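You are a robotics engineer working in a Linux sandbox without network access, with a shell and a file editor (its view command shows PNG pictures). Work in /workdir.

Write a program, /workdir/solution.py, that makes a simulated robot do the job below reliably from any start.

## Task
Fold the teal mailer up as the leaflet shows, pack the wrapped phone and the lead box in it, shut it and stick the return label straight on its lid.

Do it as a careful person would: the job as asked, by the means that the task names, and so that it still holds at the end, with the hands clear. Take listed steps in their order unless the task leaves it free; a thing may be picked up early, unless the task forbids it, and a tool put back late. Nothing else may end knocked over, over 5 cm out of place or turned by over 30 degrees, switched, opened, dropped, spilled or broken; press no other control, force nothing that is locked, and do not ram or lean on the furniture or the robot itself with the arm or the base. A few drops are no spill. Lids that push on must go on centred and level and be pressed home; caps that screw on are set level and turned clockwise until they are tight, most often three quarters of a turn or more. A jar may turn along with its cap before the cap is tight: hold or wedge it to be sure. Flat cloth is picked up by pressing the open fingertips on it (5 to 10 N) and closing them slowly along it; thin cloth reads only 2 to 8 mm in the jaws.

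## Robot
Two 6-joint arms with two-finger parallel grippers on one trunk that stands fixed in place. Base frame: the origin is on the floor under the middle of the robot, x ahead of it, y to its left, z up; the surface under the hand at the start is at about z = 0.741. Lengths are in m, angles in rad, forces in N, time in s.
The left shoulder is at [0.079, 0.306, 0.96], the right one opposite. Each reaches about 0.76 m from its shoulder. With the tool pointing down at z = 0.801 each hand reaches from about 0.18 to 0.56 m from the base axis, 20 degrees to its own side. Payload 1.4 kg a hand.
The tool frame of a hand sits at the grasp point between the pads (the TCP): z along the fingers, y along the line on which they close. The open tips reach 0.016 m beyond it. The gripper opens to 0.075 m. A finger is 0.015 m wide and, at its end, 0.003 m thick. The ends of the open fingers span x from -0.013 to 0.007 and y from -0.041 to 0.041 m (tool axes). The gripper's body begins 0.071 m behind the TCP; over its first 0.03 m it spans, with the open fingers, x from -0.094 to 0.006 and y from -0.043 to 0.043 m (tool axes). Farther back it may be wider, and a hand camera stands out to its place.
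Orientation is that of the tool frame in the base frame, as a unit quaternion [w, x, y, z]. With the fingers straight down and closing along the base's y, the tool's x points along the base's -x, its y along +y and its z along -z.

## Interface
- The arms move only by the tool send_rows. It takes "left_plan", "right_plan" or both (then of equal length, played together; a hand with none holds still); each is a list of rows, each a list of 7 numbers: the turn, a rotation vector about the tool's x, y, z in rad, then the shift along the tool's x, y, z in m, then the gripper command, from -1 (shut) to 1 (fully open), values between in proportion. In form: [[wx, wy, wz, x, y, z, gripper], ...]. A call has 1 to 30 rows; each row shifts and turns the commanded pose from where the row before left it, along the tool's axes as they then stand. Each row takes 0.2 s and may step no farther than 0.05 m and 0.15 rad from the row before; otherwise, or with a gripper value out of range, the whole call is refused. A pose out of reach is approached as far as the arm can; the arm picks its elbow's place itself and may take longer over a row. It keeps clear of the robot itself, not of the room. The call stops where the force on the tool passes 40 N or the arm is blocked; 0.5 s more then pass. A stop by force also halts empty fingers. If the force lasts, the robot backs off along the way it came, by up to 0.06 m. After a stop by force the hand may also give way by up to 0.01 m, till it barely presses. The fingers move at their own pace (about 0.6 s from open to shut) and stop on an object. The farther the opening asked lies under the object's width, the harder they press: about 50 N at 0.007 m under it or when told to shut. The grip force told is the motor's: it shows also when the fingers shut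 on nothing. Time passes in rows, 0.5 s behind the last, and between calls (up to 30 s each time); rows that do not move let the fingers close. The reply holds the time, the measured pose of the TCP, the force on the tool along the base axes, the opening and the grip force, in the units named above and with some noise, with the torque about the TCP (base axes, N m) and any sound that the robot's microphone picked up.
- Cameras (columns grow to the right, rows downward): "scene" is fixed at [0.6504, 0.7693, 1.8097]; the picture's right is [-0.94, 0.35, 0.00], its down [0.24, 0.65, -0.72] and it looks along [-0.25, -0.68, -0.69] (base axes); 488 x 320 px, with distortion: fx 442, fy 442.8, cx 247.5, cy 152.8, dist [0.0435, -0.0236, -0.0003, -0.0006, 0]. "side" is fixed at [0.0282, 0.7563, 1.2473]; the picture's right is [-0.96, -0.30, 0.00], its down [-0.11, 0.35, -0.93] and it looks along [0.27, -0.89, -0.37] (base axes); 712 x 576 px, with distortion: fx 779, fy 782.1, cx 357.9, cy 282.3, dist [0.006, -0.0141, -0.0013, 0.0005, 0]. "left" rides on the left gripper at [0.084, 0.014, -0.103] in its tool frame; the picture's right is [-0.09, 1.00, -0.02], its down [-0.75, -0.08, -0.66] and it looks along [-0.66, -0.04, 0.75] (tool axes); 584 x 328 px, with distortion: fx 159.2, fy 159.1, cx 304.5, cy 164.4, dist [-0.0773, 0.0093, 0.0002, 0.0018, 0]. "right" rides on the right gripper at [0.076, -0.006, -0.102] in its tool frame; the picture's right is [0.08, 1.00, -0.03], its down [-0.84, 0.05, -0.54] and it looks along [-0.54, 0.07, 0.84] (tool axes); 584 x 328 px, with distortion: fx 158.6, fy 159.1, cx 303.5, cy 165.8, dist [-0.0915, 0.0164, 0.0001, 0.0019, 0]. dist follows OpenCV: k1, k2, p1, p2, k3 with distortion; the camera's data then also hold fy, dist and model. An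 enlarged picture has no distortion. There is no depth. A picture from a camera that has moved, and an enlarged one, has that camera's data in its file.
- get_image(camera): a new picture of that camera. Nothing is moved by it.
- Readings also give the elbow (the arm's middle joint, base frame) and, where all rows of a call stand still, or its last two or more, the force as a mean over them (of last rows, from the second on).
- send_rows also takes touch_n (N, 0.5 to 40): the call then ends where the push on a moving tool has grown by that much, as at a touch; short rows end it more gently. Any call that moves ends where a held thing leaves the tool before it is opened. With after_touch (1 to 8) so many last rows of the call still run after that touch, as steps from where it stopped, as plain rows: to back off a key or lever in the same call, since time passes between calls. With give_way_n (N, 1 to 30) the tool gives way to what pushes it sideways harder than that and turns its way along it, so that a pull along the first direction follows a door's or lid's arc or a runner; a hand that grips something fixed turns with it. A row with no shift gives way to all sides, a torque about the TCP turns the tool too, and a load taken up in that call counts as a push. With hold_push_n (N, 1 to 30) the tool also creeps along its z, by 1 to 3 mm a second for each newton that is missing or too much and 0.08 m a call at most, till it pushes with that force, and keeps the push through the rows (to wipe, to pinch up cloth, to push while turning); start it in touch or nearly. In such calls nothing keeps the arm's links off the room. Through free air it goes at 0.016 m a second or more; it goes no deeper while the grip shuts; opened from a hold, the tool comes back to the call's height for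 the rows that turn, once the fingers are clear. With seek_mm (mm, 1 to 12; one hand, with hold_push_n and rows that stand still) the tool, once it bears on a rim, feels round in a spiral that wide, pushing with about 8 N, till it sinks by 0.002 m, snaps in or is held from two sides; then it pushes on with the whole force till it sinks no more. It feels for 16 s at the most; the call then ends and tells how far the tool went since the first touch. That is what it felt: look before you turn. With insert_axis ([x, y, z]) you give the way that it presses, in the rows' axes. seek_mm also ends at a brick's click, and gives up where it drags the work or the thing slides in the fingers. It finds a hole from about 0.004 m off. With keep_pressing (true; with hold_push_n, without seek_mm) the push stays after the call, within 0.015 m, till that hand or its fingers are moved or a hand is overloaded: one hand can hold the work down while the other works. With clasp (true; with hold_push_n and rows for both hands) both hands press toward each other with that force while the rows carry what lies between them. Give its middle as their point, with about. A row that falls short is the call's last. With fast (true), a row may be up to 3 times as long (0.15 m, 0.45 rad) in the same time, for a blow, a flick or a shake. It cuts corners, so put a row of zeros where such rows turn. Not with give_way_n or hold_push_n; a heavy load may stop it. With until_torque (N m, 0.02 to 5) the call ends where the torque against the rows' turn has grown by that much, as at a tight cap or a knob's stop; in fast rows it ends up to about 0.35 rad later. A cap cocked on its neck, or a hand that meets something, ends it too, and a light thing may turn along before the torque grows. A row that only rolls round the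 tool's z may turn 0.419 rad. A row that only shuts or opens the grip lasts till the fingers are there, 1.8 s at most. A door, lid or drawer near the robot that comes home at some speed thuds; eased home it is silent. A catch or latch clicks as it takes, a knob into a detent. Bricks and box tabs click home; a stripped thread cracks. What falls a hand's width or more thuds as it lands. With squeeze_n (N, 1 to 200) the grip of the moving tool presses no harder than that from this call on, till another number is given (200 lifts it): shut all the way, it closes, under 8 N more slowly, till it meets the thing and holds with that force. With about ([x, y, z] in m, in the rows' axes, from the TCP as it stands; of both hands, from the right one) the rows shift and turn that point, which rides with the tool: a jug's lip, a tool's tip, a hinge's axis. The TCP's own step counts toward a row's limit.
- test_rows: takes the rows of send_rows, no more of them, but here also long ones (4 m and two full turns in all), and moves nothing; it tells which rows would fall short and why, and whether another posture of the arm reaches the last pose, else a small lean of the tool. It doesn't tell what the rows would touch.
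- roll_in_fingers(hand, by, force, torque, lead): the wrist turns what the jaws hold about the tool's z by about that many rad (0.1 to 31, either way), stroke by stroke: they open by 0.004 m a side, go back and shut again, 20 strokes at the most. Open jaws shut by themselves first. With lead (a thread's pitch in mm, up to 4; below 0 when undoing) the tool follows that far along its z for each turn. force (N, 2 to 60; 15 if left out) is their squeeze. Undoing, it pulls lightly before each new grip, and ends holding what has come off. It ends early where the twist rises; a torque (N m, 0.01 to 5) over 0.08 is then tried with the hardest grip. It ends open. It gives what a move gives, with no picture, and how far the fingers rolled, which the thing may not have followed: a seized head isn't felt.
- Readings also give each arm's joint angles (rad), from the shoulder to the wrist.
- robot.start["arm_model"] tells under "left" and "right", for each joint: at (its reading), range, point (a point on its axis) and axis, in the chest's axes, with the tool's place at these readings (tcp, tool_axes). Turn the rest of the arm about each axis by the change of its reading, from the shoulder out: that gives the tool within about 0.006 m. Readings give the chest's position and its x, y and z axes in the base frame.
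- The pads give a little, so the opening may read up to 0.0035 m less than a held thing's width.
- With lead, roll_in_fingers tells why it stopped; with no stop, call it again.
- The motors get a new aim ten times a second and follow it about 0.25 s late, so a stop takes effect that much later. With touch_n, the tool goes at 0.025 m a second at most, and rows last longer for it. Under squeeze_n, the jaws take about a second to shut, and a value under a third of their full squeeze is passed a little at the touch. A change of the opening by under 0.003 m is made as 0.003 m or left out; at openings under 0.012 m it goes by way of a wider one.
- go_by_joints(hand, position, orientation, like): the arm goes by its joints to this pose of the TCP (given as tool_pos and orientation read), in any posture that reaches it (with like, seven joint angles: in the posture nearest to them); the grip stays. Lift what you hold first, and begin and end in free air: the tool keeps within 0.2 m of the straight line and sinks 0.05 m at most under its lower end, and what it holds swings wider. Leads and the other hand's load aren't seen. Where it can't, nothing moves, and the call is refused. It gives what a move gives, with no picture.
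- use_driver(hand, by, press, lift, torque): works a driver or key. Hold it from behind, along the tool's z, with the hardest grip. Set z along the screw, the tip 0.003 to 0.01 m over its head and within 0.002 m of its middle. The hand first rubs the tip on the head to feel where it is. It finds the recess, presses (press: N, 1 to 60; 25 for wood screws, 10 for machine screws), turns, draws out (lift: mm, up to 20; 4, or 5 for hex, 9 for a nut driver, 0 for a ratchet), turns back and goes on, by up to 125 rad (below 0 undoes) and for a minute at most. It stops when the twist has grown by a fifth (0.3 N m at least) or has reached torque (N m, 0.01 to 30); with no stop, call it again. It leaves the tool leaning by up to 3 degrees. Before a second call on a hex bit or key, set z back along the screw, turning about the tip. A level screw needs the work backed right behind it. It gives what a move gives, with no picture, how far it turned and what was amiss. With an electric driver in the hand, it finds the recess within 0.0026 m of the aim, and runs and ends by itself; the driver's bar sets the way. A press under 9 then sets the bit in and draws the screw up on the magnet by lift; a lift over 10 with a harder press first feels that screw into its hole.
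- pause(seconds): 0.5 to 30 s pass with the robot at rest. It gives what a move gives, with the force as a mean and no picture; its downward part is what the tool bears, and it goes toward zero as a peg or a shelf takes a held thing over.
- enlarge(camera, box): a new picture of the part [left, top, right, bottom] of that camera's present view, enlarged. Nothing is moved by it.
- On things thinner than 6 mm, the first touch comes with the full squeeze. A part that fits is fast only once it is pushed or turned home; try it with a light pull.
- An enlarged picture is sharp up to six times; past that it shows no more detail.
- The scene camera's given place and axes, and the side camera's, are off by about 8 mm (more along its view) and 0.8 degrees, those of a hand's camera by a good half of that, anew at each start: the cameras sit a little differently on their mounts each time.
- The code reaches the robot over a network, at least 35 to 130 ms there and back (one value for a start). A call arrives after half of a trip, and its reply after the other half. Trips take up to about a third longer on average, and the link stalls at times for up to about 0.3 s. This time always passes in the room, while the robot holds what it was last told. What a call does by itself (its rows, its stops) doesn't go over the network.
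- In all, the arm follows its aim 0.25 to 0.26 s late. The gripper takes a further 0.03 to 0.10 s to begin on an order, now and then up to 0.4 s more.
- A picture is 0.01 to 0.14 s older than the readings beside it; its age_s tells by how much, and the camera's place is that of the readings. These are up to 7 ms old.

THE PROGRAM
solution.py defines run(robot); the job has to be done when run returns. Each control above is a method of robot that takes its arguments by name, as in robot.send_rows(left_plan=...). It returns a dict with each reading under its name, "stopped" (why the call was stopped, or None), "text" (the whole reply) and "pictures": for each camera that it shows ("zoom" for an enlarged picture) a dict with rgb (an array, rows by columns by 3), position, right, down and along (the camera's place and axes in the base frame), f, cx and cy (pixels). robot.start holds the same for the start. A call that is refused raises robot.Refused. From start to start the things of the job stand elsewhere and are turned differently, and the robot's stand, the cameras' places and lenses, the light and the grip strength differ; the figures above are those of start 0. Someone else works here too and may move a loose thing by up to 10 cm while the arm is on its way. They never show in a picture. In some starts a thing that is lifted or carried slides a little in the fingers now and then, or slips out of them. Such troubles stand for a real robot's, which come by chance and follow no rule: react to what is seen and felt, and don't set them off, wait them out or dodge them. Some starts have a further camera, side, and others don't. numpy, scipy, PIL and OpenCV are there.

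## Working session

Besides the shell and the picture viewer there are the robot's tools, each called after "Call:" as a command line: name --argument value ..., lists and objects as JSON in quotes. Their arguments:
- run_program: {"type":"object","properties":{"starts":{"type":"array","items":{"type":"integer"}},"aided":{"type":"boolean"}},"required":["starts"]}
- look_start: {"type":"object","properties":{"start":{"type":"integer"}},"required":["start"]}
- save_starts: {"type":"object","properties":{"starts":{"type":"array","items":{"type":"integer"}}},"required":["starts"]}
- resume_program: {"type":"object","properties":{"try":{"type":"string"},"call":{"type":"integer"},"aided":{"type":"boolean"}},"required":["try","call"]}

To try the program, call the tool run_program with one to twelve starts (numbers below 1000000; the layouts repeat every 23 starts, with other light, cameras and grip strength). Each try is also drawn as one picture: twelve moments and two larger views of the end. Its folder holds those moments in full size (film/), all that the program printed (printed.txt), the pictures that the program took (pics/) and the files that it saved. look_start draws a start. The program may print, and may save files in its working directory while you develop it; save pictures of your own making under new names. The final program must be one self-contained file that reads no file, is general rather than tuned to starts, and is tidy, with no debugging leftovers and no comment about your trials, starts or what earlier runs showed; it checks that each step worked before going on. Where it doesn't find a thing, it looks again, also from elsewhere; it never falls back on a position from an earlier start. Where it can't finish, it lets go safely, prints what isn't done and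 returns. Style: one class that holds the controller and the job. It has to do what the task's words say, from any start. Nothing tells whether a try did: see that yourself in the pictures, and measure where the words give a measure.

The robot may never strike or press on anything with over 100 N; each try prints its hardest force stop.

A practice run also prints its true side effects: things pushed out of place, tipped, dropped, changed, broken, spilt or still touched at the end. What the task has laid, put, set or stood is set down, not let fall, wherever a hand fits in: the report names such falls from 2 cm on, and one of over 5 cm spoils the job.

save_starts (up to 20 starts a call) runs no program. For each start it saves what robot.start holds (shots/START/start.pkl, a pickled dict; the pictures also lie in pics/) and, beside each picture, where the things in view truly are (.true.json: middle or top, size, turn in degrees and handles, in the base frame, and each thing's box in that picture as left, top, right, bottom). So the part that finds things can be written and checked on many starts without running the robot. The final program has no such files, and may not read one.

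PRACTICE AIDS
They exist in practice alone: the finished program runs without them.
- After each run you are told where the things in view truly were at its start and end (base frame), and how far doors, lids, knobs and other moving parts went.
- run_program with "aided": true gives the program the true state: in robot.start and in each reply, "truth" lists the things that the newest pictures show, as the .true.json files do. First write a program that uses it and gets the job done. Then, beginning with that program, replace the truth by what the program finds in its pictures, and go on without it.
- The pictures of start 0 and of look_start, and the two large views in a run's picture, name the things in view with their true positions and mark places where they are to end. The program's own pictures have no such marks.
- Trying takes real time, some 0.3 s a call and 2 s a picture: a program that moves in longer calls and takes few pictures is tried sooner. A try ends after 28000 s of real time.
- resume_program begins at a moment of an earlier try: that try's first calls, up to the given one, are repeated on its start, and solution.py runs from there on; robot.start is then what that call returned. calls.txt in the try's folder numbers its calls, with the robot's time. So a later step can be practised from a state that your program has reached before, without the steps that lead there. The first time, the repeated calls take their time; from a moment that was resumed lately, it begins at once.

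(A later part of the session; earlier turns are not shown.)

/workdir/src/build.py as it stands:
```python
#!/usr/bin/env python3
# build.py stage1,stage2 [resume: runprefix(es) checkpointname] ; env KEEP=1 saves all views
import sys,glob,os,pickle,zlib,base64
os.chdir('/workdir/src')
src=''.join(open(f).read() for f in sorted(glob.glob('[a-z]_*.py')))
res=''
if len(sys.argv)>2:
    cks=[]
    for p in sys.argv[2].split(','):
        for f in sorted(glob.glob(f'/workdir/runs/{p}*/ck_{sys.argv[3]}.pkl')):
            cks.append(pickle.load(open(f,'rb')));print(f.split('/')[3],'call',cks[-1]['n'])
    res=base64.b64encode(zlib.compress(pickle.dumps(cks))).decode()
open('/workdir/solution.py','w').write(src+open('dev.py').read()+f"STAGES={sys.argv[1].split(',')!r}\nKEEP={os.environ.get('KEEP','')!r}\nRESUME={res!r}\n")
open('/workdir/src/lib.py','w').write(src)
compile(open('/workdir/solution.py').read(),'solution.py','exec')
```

```bash
cd /workdir; cat src/b_ctl.py
```

```text
    # ------------------------------------------------------------ kinematics

    def set_up_arm(self, hand):
        model = self.reply["arm_model"][hand]
        chest = np.array(self.reply["chest position"])
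        axes = np.array(model["axis"])[JOINTS]
        camera = self.robot.get_image(camera=hand)["pictures"][hand]
        self.arms[hand] = SimpleNamespace(
            zero=np.array(model["at"])[JOINTS], limits=np.array(model["range"])[JOINTS].T,
            points=1e3 * (np.array(model["point"])[JOINTS] + chest), axes=axes / norm(axes, axis=1)[:, None],
            tool=pose(1e3 * (model["tcp"] + chest), squared(model["tool_axes"])) @ TIP,
            mount=inv(self.read_pose(hand)) @ self.camera_pose(camera),
            lens=(camera["f"], np.array([camera["cx"], camera["cy"]]), np.array(camera["rgb"].shape[1::-1])),
            errors=np.zeros((5, 6)), base=np.eye(4), gap=OPEN)
        self.resync(hand)

    def read_pose(self, hand):
        w, x, y, z = self.reply[hand + "_orientation"]
        axes = Rotation.from_quat([x, y, z, w]).as_matrix()
        return pose(1e3 * np.array(self.reply[hand + "_tool_pos"]), axes) @ TIP

    def read_joints(self, hand):
        return np.array(self.reply[hand + "_joint angles"])[JOINTS]

    def resync(self, hand):
        """Take the arm's measured state as the commanded one, as the robot does after a stop."""
        arm = self.arms[hand]
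        arm.command, arm.joints = self.read_pose(hand), self.read_joints(hand)
        arm.sense, arm.push, arm.astray = np.zeros(6), np.zeros(3), False
        arm.goal = self.tip(hand)

    def chain(self, hand, joints):
        """The pose of an ideal arm's hand, and a point and the direction of each joint's axis."""
        arm = self.arms[hand]
        turn, shift, points, axes = np.eye(3), np.zeros(3), np.zeros((6, 3)), np.zeros((6, 3))
        for i in range(6):
            points[i], axes[i] = turn @ arm.points[i] + shift, turn @ arm.axes[i]
            turn = turn @ rot(arm.axes[i] * (joints[i] - arm.zero[i]))
            shift = points[i] - turn @ arm.points[i]
        return pose(shift, turn) @ arm.tool, points, axes

    def jacobian(self, hand, joints):
        frame, points, axes = self.chain(hand, joints)
        return np.vstack([np.cross(axes, frame[:3, 3] - points).T, axes.T])

    def error_terms(self, hand, joints, sense):
        """What the joints' errors are proportional to: one, load, travel, way of the last move."""
        frame, points, axes = self.chain(hand, joints)
        centres = np.vstack([(points[1:-1] + points[2:]) / 2, apply(frame, (-40, 0, -106))])
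        load = np.zeros(6)
        for i in range(1, 6):
            moment = LINK_MASS[i - 1:] @ (centres[i - 1:] - points[i])
            load[i] = 9.81e-3 * (axes[i, 1] * moment[0] - axes[i, 0] * moment[1])
        return np.array([np.ones(6), load, joints - self.arms[hand].zero, sense])

    def tip(self, hand, joints=None):
        """Where the hand truly is at these joint readings (the present ones if left out)."""
        arm = self.arms[hand]
        joints = self.read_joints(hand) if joints is None else joints
        offsets = (arm.errors[:4] * self.error_terms(hand, joints, arm.sense)).sum(0)
        return arm.base @ self.chain(hand, joints + offsets)[0]

    def rough_joints(self, hand, goal):
        mirror = np.array([1, SIDE[hand], 1])
        wrist = mirror * (apply(goal, WRIST) - self.arms[hand].points[0])
        swing = np.arctan2(wrist[1], wrist[0])
        x, _, z = (mirror * goal[:3, :3].T) @ rot([0, 0, swing])
        pitch = np.arctan2(z[0], -z[2])
        level = -np.array([np.cos(pitch), 0, np.sin(pitch)])
        return [swing, 0.4, 2, np.pi - 2.4 - pitch, np.arccos(z[1]), np.arctan2(x @ np.cross(z, level), x @ level)]

    def solve(self, hand, goal, joints=None):
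        """Joint readings that put the hand at a pose; at a joint's limit the orientation gives way."""
        arm = self.arms[hand]
        low, high = arm.limits[0] + 0.05, arm.limits[1] - 0.05
        low[2] = 0.7 * STRETCHED
        joints = np.clip(self.rough_joints(hand, goal) if joints is None else joints, low, high)
        weight = np.array([1, 1, 1, 30, 30, 30])
        for _ in range(30):
            now = self.tip(hand, joints)
            miss = weight * np.r_[(goal - now)[:3, 3], log(goal[:3, :3] @ now[:3, :3].T)]
            slope = weight[:, None] * self.jacobian(hand, joints)
            for _ in range(2):
                step = np.linalg.solve(slope.T @ slope + np.eye(6), slope.T @ miss)
                slope = slope * ~((joints <= low) & (step < 0) | (joints >= high) & (step > 0))
            joints = np.clip(joints + step / max(1, abs(step).max() / 0.4), low, high)
            if abs(step).max() < 1e-3:
                break
        return joints

    @staticmethod
    def bulk(aim):
        """Points on a hand's fingers, body and camera."""
        finger = FINGER + (0, aim.gap / 2, 0)
        return apply(aim.pose, np.vstack([finger, finger * (1, -1, 1), HAND_BODY]))

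    def shortfall(self, hand, goal, push=(0, 0, 0)):
        """By how many mm plus degrees a pose lies beyond easy reach, or too near the robot's stand."""
        joints = self.solve(hand, goal)
        miss = untwist(inv(goal) @ self.tip(hand, joints))
        frame, points, _ = self.chain(hand, joints + push @ self.jacobian(hand, joints)[:3] / STIFFNESS)
        cramped = max(0, 25 - clearance(apply(frame, HAND_BODY), *STAND), 78 - clearance(points[3:4], *STAND))
        return norm(miss[:3]) + np.degrees(norm(miss[3:]) + max(0, STRETCHED - joints[2])) + cramped

    # ------------------------------------------------------------ motion

    def move(self, hand, *aims, speed=100):
        return self.move_both({hand: aims}, speed)

    def move_both(self, paths, speed=100):
        """Take hands through aims on straight lines, in step; False if the robot stopped on the way."""
        tracks = {hand: [] for hand in paths}
        for aims in zip(*paths.values()):
            legs = {hand: aim if isinstance(aim, Aim) else Aim(aim) for hand, aim in zip(paths, aims)}
            count = max(self.row_count(hand, aim, speed) for hand, aim in legs.items())
            for hand, aim in legs.items():
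                tracks[hand] += self.track(hand, aim, count)
        return self.send({hand: self.commands(hand, track) for hand, track in tracks.items()})

    def row_count(self, hand, aim, speed):
        arm = self.arms[hand]
        change = untwist(inv(arm.goal) @ aim.pose)
        closing = 0 if aim.gap is None else abs(aim.gap - arm.gap)
        return int(np.ceil(max(0.5, norm(change[:3]) / (0.2 * speed), closing / min(20, 0.4 * speed),
                               norm(change[3:]) / min(0.13, 0.05 + speed / 2500), norm(aim.push - arm.push) / 4)))

    def track(self, hand, aim, count):
        """Joints, their step, the extra command against friction and load, and the gap, row by row."""
        arm = self.arms[hand]
        start, first = arm.goal, arm.joints
        gap = arm.gap if aim.gap is None else aim.gap
        wide = norm(log(start[:3, :3].T @ aim.pose[:3, :3])) > 1.2
        last = self.solve(hand, aim.pose) if wide else None
        rows = []
        for share in np.arange(1, count + 1) / count:
            goal = blend(start, aim.pose, share)
            if wide and share < 1:
                goal[:3, :3] = self.tip(hand, first + share * (last - first))[:3, :3]
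            step = self.solve(hand, goal, arm.joints) - arm.joints if not np.allclose(start, aim.pose) else np.zeros(6)
            arm.joints = arm.joints + step
            if norm((self.tip(hand, arm.joints) - goal)[:3, 3]) > 25:
                raise Unfinished(f"a place is out of the {hand} arm's reach")
            arm.sense = np.clip(arm.sense + np.clip(step / 0.0015, -1.2, 1.2), -1, 1)
            push = arm.push + share * (aim.push - arm.push)
            extra = arm.sense * DEAD_BAND + push @ self.jacobian(hand, arm.joints)[:3] / STIFFNESS
            rows.append((arm.joints, step, extra, arm.gap + share * (gap - arm.gap)))
        arm.goal, arm.gap, arm.push = aim.pose, gap, np.array(aim.push, float)
        return rows

    def commands(self, hand, track):
        """Commanded joints and gaps; the wrist is led by its lag, and each call is eased out."""
        rows = []
        for k, (joints, step, extra, gap) in enumerate(track):
            if k == len(track) - 1 or len(rows) % 30 == 28:
                rows += [(joints + extra - (0.3 - LAG * 2 / 3) * step, gap), (joints + extra, gap)]
            else:
                rows.append((joints + extra + LAG * (step + track[k + 1][1]) / 2, gap))
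        return rows

    def send(self, plans):
        """Play commanded joints and gaps as rows."""
        rows = {hand: [] for hand in plans}
        for steps in zip(*plans.values()):
            ends = {}
            for hand, (joints, _) in zip(plans, steps):
                low, high = self.arms[hand].limits
                ends[hand] = self.chain(hand, np.clip(joints, low + 0.015, high - 0.015))[0] @ inv(TIP)
            starts = {hand: self.arms[hand].command @ inv(TIP) for hand in plans}
            changes = [untwist(inv(starts[hand]) @ ends[hand]) for hand in plans]
            parts = 1 + int(max(max(norm(c[:3]) / 49, norm(c[3:]) / 0.149) for c in changes))
            for hand, (_, gap) in zip(plans, steps):
                stops = [blend(starts[hand], ends[hand], k / parts) for k in range(parts + 1)]
                for before, after in zip(stops, stops[1:]):
                    change = untwist(inv(before) @ after)
                    rows[hand].append(np.r_[change[3:], change[:3] / 1e3, 2 * gap / OPEN - 1].clip(-1, 1).tolist())
                self.arms[hand].command = ends[hand] @ TIP
        for k in range(0, max(map(len, rows.values())), 30):
            self.reply = self.robot.send_rows(**{hand + "_plan": rows[hand][k:k + 30] for hand in plans})
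            if self.reply["stopped"]:
                for hand in plans:
                    self.resync(hand)
                return False
            for hand in plans:
                self.arms[hand].astray |= f"{hand} hand out of reach" in self.reply["text"]
        return True

    def settle(self, hand, tolerance=1.2):
        """Work off what friction has left between a free hand and its goal."""
        arm = self.arms[hand]
        trim = np.zeros(6)
        for _ in range(4):
            miss = arm.joints - self.read_joints(hand)
            if norm(self.jacobian(hand, arm.joints)[:3] @ miss) < tolerance:
                break
            sense = np.where(abs(miss) > 0.002, np.sign(miss), arm.sense)
            trim = np.where(sense == arm.sense, trim + 0.8 * miss * (abs(miss) > 0.002), 0)
            arm.sense = sense
            self.send({hand: [(arm.joints + sense * DEAD_BAND + trim, arm.gap)] * 2})

    def grip(self, hand, gap):
        arm = self.arms[hand]
        return self.move(hand, Aim(arm.goal, gap, arm.push))

    def limit_squeeze(self, hand, force):
        row = [0] * 6 + [2 * self.arms[hand].gap / OPEN - 1]
        self.reply = self.robot.send_rows(**{hand + "_plan": [row]}, squeeze_n=force)

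    def opening(self, hand):
        return 1e3 * self.reply[hand + "_finger_gap"]

    def wait(self, seconds):
        self.reply = self.robot.pause(seconds=seconds)

    def at(self, hand, u, v, w, out=0, back=0, roll=0, gap=0, finger=0, push=(0, 0, 0)):
        """An aim in the mailer's frame, mirrored for the left hand, so that u runs to the hand's own side.

        The wrist leans by `out` to that side and by `back` toward the front; `roll` turns the camera
        to that side. The place is that of the outer (finger 1) or inner (-1) pad's end, or of their middle.
        """
        sign = SIDE[hand]
        frame = self.box @ pose((sign * u, v, w), ry(sign * out) @ rx(back) @ rz(sign * roll) @ DOWN)
        return Aim(frame @ pose((0, sign * finger * gap / 2, 0)), gap,
                   self.box[:3, :3] @ np.multiply(push, (sign, 1, 1)))

    def fly(self, hand, aim, height):
        """Go up to a height over the table, across, and down to an aim."""
        arm, level = self.arms[hand], self.box[2, 3] + height
        over = [raised(frame, max(0, level - frame[2, 3])) for frame in (arm.goal, aim.pose)]
        if arm.astray:  # the robot has cut a row short, so its command is not the one reckoned here
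            self.move(hand, over[0])
            arm.command, arm.astray = self.chain(hand, self.read_joints(hand) + arm.sense * DEAD_BAND)[0], False
        return self.move(hand, over[0], Aim(over[1], aim.gap), aim, speed=200)

    def rest_pose(self, hand):
        sign = SIDE[hand]
        return pose((330, -30 - 290 * sign, self.box[2, 3] + 210), rz(-90) @ ry(20 * sign) @ rx(10) @ DOWN)

    def park(self, hand):
        self.fly(hand, Aim(self.rest_pose(hand)), 180)
```

```bash
cd /workdir; cat src/e_fold.py src/x_exp.py src/dev.py build.py
```

```text
    # ------------------------------------------------------------ folding

    def ready(self, *hands):
        """Bring hands to where they overlook the mailer."""
        for hand in hands:
            self.fly(hand, self.at(hand, 165, -20, 115, 15, np.clip((self.box[0, 3] - 300) / 4, 0, 20), 40), 90)

    def drag(self, goal):
        """Slide the blank to a pose with a hand on each outer wall."""
        for _ in range(3):
            if norm((goal - self.box)[:2, 3]) < 10 and abs(wrap(heading(goal) - heading(self.box))) < 3.5:
                return
            shift, spots = goal @ inv(self.box), {}
            for hand in HANDS:
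                options = [self.at(hand, 122, -10, 1, 10, back, roll).pose for roll in (90, 60) for back in (0, 10, 20, 30)]
                spots[hand] = min(options, key=lambda spot: round(
                    sum(self.shortfall(hand, raised(frame, 50)) for frame in (spot, shift @ spot))))
                self.fly(hand, Aim(raised(spots[hand], 20), 0), 90)
            self.move_both({hand: [spots[hand], Aim(spots[hand], 0, (0, 0, -3))] for hand in HANDS}, 40)
            ends = {hand: shift @ self.tip(hand) for hand in HANDS}
            aims = {hand: shift @ spots[hand] for hand in HANDS}
            for _ in range(3):
                self.move_both({hand: [Aim(aims[hand], 0, (0, 0, -3))] for hand in HANDS}, 40)
                aims = {hand: pose((ends[hand] - self.tip(hand))[:3, 3].clip(-15, 15) * (0.8, 0.8, 0)) @ aims[hand]
                        for hand in HANDS}
            self.move_both({hand: [shift @ spots[hand], raised(shift @ spots[hand], 90)] for hand in HANDS})
            self.box = goal
            self.look()

    def hold(self, hand, u, v, out, back, roll, force, height=80):
        """Press the card onto the table with shut fingers, leaning back farther if the reach asks for it."""
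        while back < 45 and self.box[0, 3] + v > 420 and self.shortfall(hand, self.at(hand, u, v, 40, out, back, roll).pose) > 1:
            back += 4
        spot = self.at(hand, u, v, 2, out, back, roll).pose
        self.fly(hand, Aim(raised(spot, 20), 0), height)
        self.move(hand, spot, Aim(spot, 0, (0, 0, -force)), speed=40)

    def let_go(self, hand):
        spot = self.arms[hand].goal
        self.move(hand, spot, raised(spot, 20), speed=60)

    def bite(self, hand, name, along, tilt, angle=34, push=6):
        """Turn a flat flap up by its edge, which sticks to a pad that was seated on the table; the angle reached."""
        outward = self.box[:3, :2] @ PANELS[name].outward
        hinge, radius = abs(PANELS[name].hinge[0]), np.ptp(PANELS[name].outline, axis=0)[0]

        def pad(turn, beyond, above=0, force=0, press=0):
            reach, height = hinge + radius * cos(turn) + beyond, radius * sin(turn) + 6 * sin(tilt) + above
            return self.at(hand, reach, along, height, 8 - 0.4 * turn, tilt, 0, 20, 1, (-force, 0, -press))

        while tilt < 35 and self.shortfall(hand, pad(angle, -15).pose) > 0.5:
            tilt += 3
        self.fly(hand, pad(0, 6, 10), 70)
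        self.settle(hand)
        self.move(hand, pad(0, 6, -1.5), pad(0, -3, -1.5), *[pad(0, -3, -1.5, force, 1) for force in (2, 4, 6)], speed=18)
        for force in (8, 10, 12):
            self.where(hand, 'touch', 1)
            if outward @ (self.tip(hand) - pad(0, 0).pose)[:3, 3] > 0:
                self.move(hand, pad(0, -3, -1.5, force, 1))
            else:
                break
        self.move(hand, pad(0, -3, -1.5, 5, 4), pad(0, -3, -1.5, 5, 18), pad(0, -3, -1.5, push, 18))
        self.move(hand, pad(0, -3, 0, push))
        seat, turn, reached = self.tip(hand)[2, 3], 0, 0
        log=[]
        while turn < angle + 10 and reached < angle - 3:
            turn += np.clip((angle - reached) / 3, 2, 8)
            self.move(hand, pad(turn, -3, 0, push), speed=15)
            rise = np.degrees(np.arcsin(np.clip((self.tip(hand)[2, 3] - seat) / (radius - 4), 0, 1)))
            log.append('%.0f:%.0f %.0f'%(turn,rise,norm((self.tip(hand) - pad(rise, -3).pose)[:2, 3])))
            if norm((self.tip(hand) - pad(rise, -3).pose)[:2, 3]) > 12:
                break
            reached = rise
        self.shot(half=30, p=self.tip(hand)[:3, 3], save=False);self.note(tilt,*log,self.ang(name))
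        self.move(hand, pad(turn, -3, 0, push / 2), pad(turn, 0), pad(turn / 2, 14, 8), speed=40)
        return reached

    def lift_flap(self, hand, name, along, tilt, holder):
        """Give a flat flap enough of a fold for a finger to get under it."""
        for _ in range(3):
            self.hold(OTHER[hand], *holder, 16)
            reached = self.bite(hand, name, along, tilt)
            self.let_go(OTHER[hand])
            self.ready(*HANDS)
            self.folds[name] = 0.4 * reached
            self.look()
            if reached > 25:
                return
        raise Unfinished(f"the {name} could not be lifted")

    def against(self, hand, name, angle, spot, lean, face=-1):
        """An aim that lays the shut fingers on a panel's outer (-1) or inner face, were it folded by an angle."""
        index = NAMES.index(name)
        frame = self.box @ panel_frames({**self.folds, name: angle})[index]
        touch = pose(apply(frame, (SIDE[hand] * spot[0], spot[1], 0)), self.at(hand, 0, 0, 0, *lean).pose[:3, :3])
        points = apply(inv(frame), self.bulk(Aim(touch, 0))[:2 * len(FINGER)])
        depth = CARD + (-face * points[panel_at(points) == index, 2]).max()
        return Aim(pose(face * depth * frame[:3, 2]) @ touch, 0)

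    def crease(self, hand, finger, start, turn):
        """Fold a panel well over and hold it there, so that it springs back only to about square."""
        self.move(hand, *[finger(angle) for angle in np.linspace(start, turn, 8)], speed=50)
        self.wait(3)
        self.shot(save=False);self.where(hand, 'over %.0f' % turn)
        self.move(hand, *[finger(angle) for angle in np.linspace(turn, 50, 7)[1:]], speed=50)

    def sweep(self, hand, path):
        """Slide the shut fingers under a lifted flap and on along a path."""
        u, v, w, *lean = path[0]
        self.fly(hand, self.at(hand, u + 2, v, w + 7, *lean), 30)
        self.settle(hand)
        self.move(hand, *[self.at(hand, *point) for point in path], speed=40)

    def raise_back_wall(self):
        hand = "left"
        self.lift_flap(hand, "left lid wing", 174, 0, (60, 175, 20, 15, 0))
        self.hold("right", -20, -42, 25, 10, 90, 12)
        self.sweep(hand, [(143, 172, 4.5, 58, 20), (120, 172, 4.5, 60, 20), (70, 168, 9, 62, 20), (66, 163, 18, 66, 18),
                          (64, 148, 42, 68, 12), (62, 119, 60, 66, 4), (62, 86, 63, 60, -2), (62, 63, 58, 55, -5),
                          (62, 34, 45, 55, -5), (62, 63, 52, 55, -5), (66, 100, 30, 60, 5), (165, 100, 50, 55, 12)])
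        self.let_go("right")
        self.ready(*HANDS)
        self.folds["back wall"] = 55
        self.look("back wall")
        self.shot()

    def crease_back_wall(self):
        hand = "left"

        def finger(angle):
            return self.against(hand, "back wall", angle, (68, 101), (60, -5, 0))

        start = self.folds["back wall"] - 12
        self.hold("right", -25, -15, 5, 55, 90, 10, 50)
        self.move(hand, self.at(hand, 175, 60, 80, 40), self.at(hand, 165, 100, 45, 58, 8), finger(start))
        self.crease(hand, finger, start, 178)
        self.move(hand, self.at(hand, 165, 90, 70, 55))
        self.let_go("right")
        self.ready(*HANDS)
        self.folds["back wall"] = 83
        self.look("back wall")

    def turned(self, aim, point, axes):
        """An aim turned about a point of the mailer's frame."""
        return aim._replace(pose=self.box @ pose(point, axes) @ pose(np.negative(point)) @ inv(self.box) @ aim.pose)

    def raise_front_wall(self):
        """Tip the mailer by the lid's right wing, so that the left fingers get under the front wall."""
        hand, tilt = "left", self.folds["back wall"] - 87

        def wing(u, w, gap, forward=tilt):
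            return self.turned(self.at("right", u, 56, w, 45, 0, 90, gap), (0, 56, 0), rx(forward))

        def edge(angle, gap=0, radius=36):
            return self.turned(self.at(hand, 62, -56, radius, 10, 0, 90, gap), (0, -56, 0), rx(90 - angle))

        def finger(angle):
            return self.against(hand, "front wall", angle, (68, -98), (42, 20, 90))

        upright = wing(114, 126, 0, 6)
        self.move("right", wing(160, 150, 60), wing(114, 126, 60))
        for either in HANDS:
            self.limit_squeeze(either, 15)
        self.move("right", wing(114, 126, 0), upright, speed=60)
        self.where('right', 'wing')
        self.move("right", self.turned(upright, (138, 0, 0), ry(12)), speed=40)
        self.fly(hand, self.at(hand, 62, -140, 22, 5, 30, 90, 60, -1), 90)
        self.move(hand, self.at(hand, 62, -92, 22, 5, 43, 90, 60, -1), speed=50)
        self.move("right", upright, speed=40)
        self.shot();self.where(hand, 'under', -1)
        self.move(hand, edge(47), speed=40)
        self.shot();self.where(hand, 'pinch')
        self.move("right", wing(114, 126, 0), wing(114, 126, 60), wing(165, 150, 60), speed=70)
        self.move(hand, *[edge(angle) for angle in (65, 85, 105, 85, 65)], edge(65, 30), edge(65, 30, 80), speed=50)
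        self.move(hand, self.at(hand, 90, -120, 90, 30, 20, 90))
        self.ready("right")
        self.hold("right", 0, 22, 42, 10, 90, 12, 100)
        self.folds["front wall"] = 55
        self.look("front wall")
        self.shot()
        start = self.folds["front wall"] - 15
        self.move(hand, self.at(hand, 68, -125, 45, 42, 20, 90), finger(start))
        self.crease(hand, finger, start, 178)
        self.let_go("right")
        self.ready(*HANDS)
        self.folds["front wall"] = 85
        self.look("front wall")
        self.shot()

    def fold_ear(self, hand, end):
        name, sign = f"{hand} {end} ear", 1 if end == "back" else -1
        # Along the ear's turn: its angle, the finger's place on the flat blank, and its lean out and back.
        course = np.transpose({"back": [(45, 127, 78, 35, 27), (90, 120, 73, 25, 23), (120, 120, 70, 10, 20), (145, 126, 68, 10, 20)],
                               "front": [(10, 127, 80, 42, 8), (90, 126, 74, 32, 5), (120, 124, 72, 18, 3), (145, 127, 72, 10, 0)]}[end])

        def finger(angle):
            u, v, out, back = (np.interp(angle, course[0], values) for values in course[1:])
            return self.against(hand, name, angle, (u, sign * v), (out, back, 90))

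        def beside(aim, outward, upward):
            return Aim(pose(self.box[:3, :3] @ (outward * SIDE[hand], 0, upward)) @ aim.pose, 0)

        start = -15
        if end == "back":  # the lid's wing leaves room for only a narrow hand behind the ear
            swing = [self.against(hand, name, angle, (128, 84 - angle / 10), (50, 26, 0)) for angle in range(-15, 111, 25)]
            self.move(hand, beside(swing[0], 40, 30), *swing, swing[3], beside(swing[2], 50, 25), speed=70)
            start = 35
        self.move(hand, beside(finger(start), 45, 40), finger(start))
        self.crease(hand, finger, start, 152)
        self.folds[name] = 85
        self.shot()
        self.move(hand, beside(Aim(self.arms[hand].goal), 50, 50))

    def fold_ears(self, hand):
        self.hold(OTHER[hand], 125, -5, 38, 10, 90, 8)
        self.look()
        for end in ("back", "front"):
            self.fold_ear(hand, end)
        self.let_go(OTHER[hand])
        self.ready(*HANDS)
        self.look(f"{hand} back ear", f"{hand} front ear")

    def roll_side_wall(self, hand):
        """Raise a side with the inner finger, and roll it over the ears while the outer finger backs it."""
        other = OTHER[hand]
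        self.fly(other, self.at(other, 92, -5, 16, 0, 32, 0, 50), 85)
        self.settle(other)
        self.limit_squeeze(other, 15)
        held = self.at(other, 88.5, -5, 10, 0, 32, 0)
        self.move(other, self.at(other, 88.5, -5, 16, 0, 32, 0), speed=60)
        self.wait(0.5)
        self.move(other, held, speed=30)
        self.where(other, 'clamp')
        self.move(other, self.turned(held, (SIDE[other] * 91, 0, 0), ry(SIDE[other] * 17)), speed=40)
        self.fly(hand, self.at(hand, 222, -8, 25, 25, 15, 0), 110)
        self.shot();self.where(other, 'tipped')
        self.move(hand, self.at(hand, 205, -8, 16, 27, 15, 0), self.at(hand, 172, -8, 15, 36, 18, 0), speed=50)
        self.move(other, held, held._replace(push=(0, 0, -6)), speed=40)
        self.shot();self.where(hand, 'under')
        # The inner finger's place across and up, its lean out and back, and the gap.
        path = [(174, 30, 44, 18, 0), (172, 50, 48, 20, 20), (155, 76, 48, 24, 45),
                (120, 88, 45, 28, 50), (85, 87, 45, 30, 50), (59, 82, 45, 30, 50)]
        self.move(hand, *[self.at(hand, u, -8, w, out, back, 0, gap, -1) for u, w, out, back, gap in path], speed=40)
        self.shot(half=110);self.where(hand, 'up', -1)
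        # The outer finger's height, the lean out and the gap.
        for w, out, gap in [(44, 30, 48), (40, 15, 44), (33, 3, 36), (27, 0, 26)]:
            self.move(hand, self.at(hand, 93, -8, w, out, 30, 0, gap, 1), speed=30)
            self.shot(half=110);self.where(hand, 'roll', 1)
        self.limit_squeeze(hand, 30)
        for gap in (14, 0):
            self.move(hand, self.at(hand, 92 if gap else 88.5, -8, 22, 0, 30, 0, gap, 1), speed=30)
            self.shot(half=110);self.where(hand, 'pinch', 1)
        self.move(hand, self.at(hand, 88.5, -8, 22, 0, 30, 0, 24))
        self.move(other, held, held._replace(gap=30))
        self.ready(*HANDS)
        self.folds.update({f"{hand} {part}": 90 for part in ("outer wall", "wall top", "inner wall")})
        self.look()
        self.shot(half=110)

    def c1(self):
        self.report()
        self.x0=self.box[0,3]
        self.work=pose((np.clip(350,self.x0-55,max(self.x0+10,285)),20,self.box[2,3]),rz(-90))
        self.clear_away()

    def d1(self):
        self.drag(self.work)

    def d2(self):
        self.work[0,3]=max(425,getattr(self,'x0',0)-10)
        self.drag(self.work)

    def el(self): self.fold_ears('left')
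    def er(self): self.fold_ears('right')
    def sl(self): self.roll_side_wall('left')
    def sr(self): self.roll_side_wall('right')


# ================================================================ development harness
import pickle, base64, zlib, time, sys, traceback
np.set_printoptions(suppress=True, linewidth=220, precision=1)
OUT = open('out.txt', 'w')
def vec(a, d=0): return '(' + ','.join('%.*f' % (d, x) for x in a) + ')'
def short(n): return ''.join(w[0] for w in n.split()) if 'wing' not in n else n[0]+'W'
STRICT = True
class Spy:
    def __init__(s, robot): s.r = robot; s.n = 0; s.truth = {}; s.fresh = set(); s.take(robot.start); s.t = robot.start['time_s']
    def take(s, r, moved=True):
        if moved: s.fresh = set()
        for t in r.get('truth', []):
            n = t['name'].replace('teal mailer ', ''); s.truth[n] = t; s.fresh.add(n)
    def __getattr__(s, k):
        f = getattr(s.r, k)
        if k in ('start', 'Refused'): return f
        def g(**kw):
            r = f(**kw); s.n += 1; s.take(r, k not in ('enlarge', 'get_image', 'test_rows')); s.t = r.get('time_s', s.t)
            if k in ('send_rows', 'go_by_joints', 'pause'):
                extra = [l for l in r['text'].split('\n') if not l.startswith(('left_', 'right_', 'chest', 'time_s')) and ('joints allow' not in l or 'reach' in l or 'lean' in l) and not l.startswith('stops so far')]
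                if extra: print('  !! call', s.n, 't%.0f' % s.t, [a for a in kw if 'plan' in a], 'STOP' if r['stopped'] else '', ' '.join(extra)[:330], file=OUT, flush=True)
                if r['stopped'] and 'force on the tool' in r['text'] and STRICT: raise RuntimeError('force stop')
            return r
        return g
class Dev(Packer):
    saved = []
    def note(s, *a): print('[%d t%.0f c%.0f]' % (s.robot.n, s.robot.t, time.process_time()), *a, file=OUT, flush=True)
    def true_box(s):
        m = s.robot.truth['teal mailer']; return pose(1e3*np.array(m['centre']), rz(m['yaw']))
    def report(s, tag=''):
        R = s.robot
        f = ' '.join('%s=%.0f%s' % (short(n), s.folds[n], '(%.0f)' % R.truth[n]['now'] if n in R.fresh else '') for n in NAMES[1:] if abs(s.folds[n]) > 2 or n in R.fresh and abs(R.truth[n]['now']) > 2)
        e = ''
        if 'teal mailer' in R.fresh:
            if not hasattr(s, 'G'): s.G = s.box[:3, 3] - s.true_box()[:3, 3]; s.note('gauge', s.G)
            e = 'err %s %.1f tilt %s' % ((s.box[:2, 3] - s.G[:2] - s.true_box()[:2, 3]).round(), heading(s.box) - heading(s.true_box()), R.truth['teal mailer']['tilt'])
        s.note(tag, s.box[:2, 3].round(), '%.1f' % heading(s.box), e, f)
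    def interpret(s, views, ranges):
        before = dict(box=s.box, folds=dict(s.folds), ranges=ranges, n=s.robot.n, views=[(v.pose, v.f, v.centre, cv2.imencode('.png', v.rgb.round().astype(np.uint8))[1]) for v in views], truth={n: s.robot.truth[n] for n in s.robot.fresh})
        r = Packer.interpret(s, views, ranges)
        pickle.dump(dict(before, after=(s.box, s.folds)), open('look%04d.pkl' % s.robot.n, 'wb'))
        s.report('look %d %.2f' % (r.count, r.share)); return r
    def view(s, hand, points=None):
        v = Packer.view(s, hand, points)
        if KEEP: pickle.dump(dict(view=(v.pose, v.f, v.centre, cv2.imencode('.png', v.rgb.round().astype(np.uint8))[1]), box=s.box, folds=s.folds, truth=s.robot.truth), open('view%04d.pkl' % s.robot.n, 'wb'))
        return v
    def move_both(s, paths, speed=100):
        r = Packer.move_both(s, paths, speed)
        for h in paths:
            a = s.arms[h]
            print(SIDE[h], norm(a.push), *a.joints.round(4), *s.read_joints(h), *a.sense.round(2), *s.error_terms(h, a.joints, a.sense)[1].round(2), file=open('lag.txt', 'a'))
        return r
    def where(s, hand, tag='', finger=0):
        m = [SIDE[hand], 1, 1]; B = inv(s.box)
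        s.note(tag, hand[0], vec(apply(B @ s.tip(hand), (0, -SIDE[hand]*finger*500*s.reply[hand+'_finger_gap'], 0))*m, 1), 'miss', vec(B[:3, :3] @ (s.tip(hand) - s.arms[hand].goal)[:3, 3]*m), 'rot %.0f' % np.degrees(norm(untwist(inv(s.tip(hand)) @ s.arms[hand].goal)[3:])), 'F', vec(B[:3, :3] @ s.reply[hand+'_ft_force']*m), 'gap %.1f' % (1e3*s.reply[hand+'_finger_gap']),
               ' '.join('%s=%.1f' % (short(n), s.robot.truth[n]['now']) for n in NAMES[1:] if n in s.robot.fresh and abs(s.robot.truth[n]['now']) > .3))
    def pad(s, hand, finger=1): return apply(inv(s.box) @ s.tip(hand), (0, -SIDE[hand]*finger*500*s.reply[hand+'_finger_gap'], 0))*[SIDE[hand], 1, 1]
    def ang(s, n): return s.robot.truth[n]['now'] if n in s.robot.fresh else np.nan
    def things(s):
        s.note('things', *['%s %s %.0f err %s %.0f%s' % (t.name[:4], vec(p[:2, 3]), heading(p), vec(p[:2, 3] - s.G[:2] - 1e3*np.array(s.robot.truth[t.name]['centre'][:2])), wrap(heading(p) - s.robot.truth[t.name]['yaw'], 90), '' if t.name in s.robot.fresh else '?') for t, p in s.places.items() if t.name in s.robot.truth])
    def shot(s, cam='side', half=170, p=None, save=True):
        S = s.cams.get(cam)
        if S is None: return
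        q = apply(inv(s.camera_pose(S)), apply(s.box, (0, 20, 60)) if p is None else p); u = S['f']*q[:2]/q[2] + (S['cx'], S['cy']); k = half*S['f']/q[2]; H, W = S['shape']
        r = s.robot.enlarge(camera=cam, box=[int(max(0, u[0]-k*W/H)), int(max(0, u[1]-k)), int(min(W, u[0]+k*W/H)), int(min(H, u[1]+k))])
        if save: cv2.imwrite('s%04d.png' % s.robot.n, r['pictures']['zoom']['rgb'][..., ::-1])
    def snap(s, hand, points=None):
        v = s.view(hand, points); cv2.imwrite('s%04d.png' % s.robot.n, np.uint8(v.rgb[::-1, ::-1, ::-1]))
    def checkpoint(s, name):
        d = {k: v for k, v in s.__dict__.items() if k not in ('robot', 'reply')}; d['places'] = {t.name: p for t, p in s.places.items()}
        pickle.dump(dict(d=d, n=s.robot.n, key=s.reply['left_joint angles']+s.reply['right_joint angles']), open('ck_%s.pkl' % name, 'wb')); s.note('== checkpoint', name, 'call', s.robot.n)
def run(robot):
    spy = Spy(robot); stages = STAGES
    if RESUME:
        key = np.array(robot.start['left_joint angles']+robot.start['right_joint angles'])
        ck = min(pickle.loads(zlib.decompress(base64.b64decode(RESUME))), key=lambda c: abs(key-c['key']).max())
        job = Dev.__new__(Dev); job.__dict__.update(ck['d']); job.robot = spy; job.reply = robot.start; spy.n = ck['n']
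        for a in job.arms.values(): a.astray = getattr(a, 'astray', False)
        job.places = {t: ck['d']['places'][t.name] for t in (PHONE, LEAD_BOX, LABEL) if t.name in ck['d'].get('places', {})}
    else:
        job = Dev(spy); job.cams = {k: dict({a: b for a, b in v.items() if a != 'rgb'}, shape=v['rgb'].shape[:2]) for k, v in robot.start['pictures'].items()}
    try:
        for name in stages:
            getattr(job, name)(); job.wait(0.5); job.checkpoint(name)
    except Exception:
        job.note('FAILED', repr(sys.exc_info()[1]), [(f.name, f.lineno) for f in traceback.extract_tb(sys.exc_info()[2])][1:])cat: build.py: No such file or directory
```

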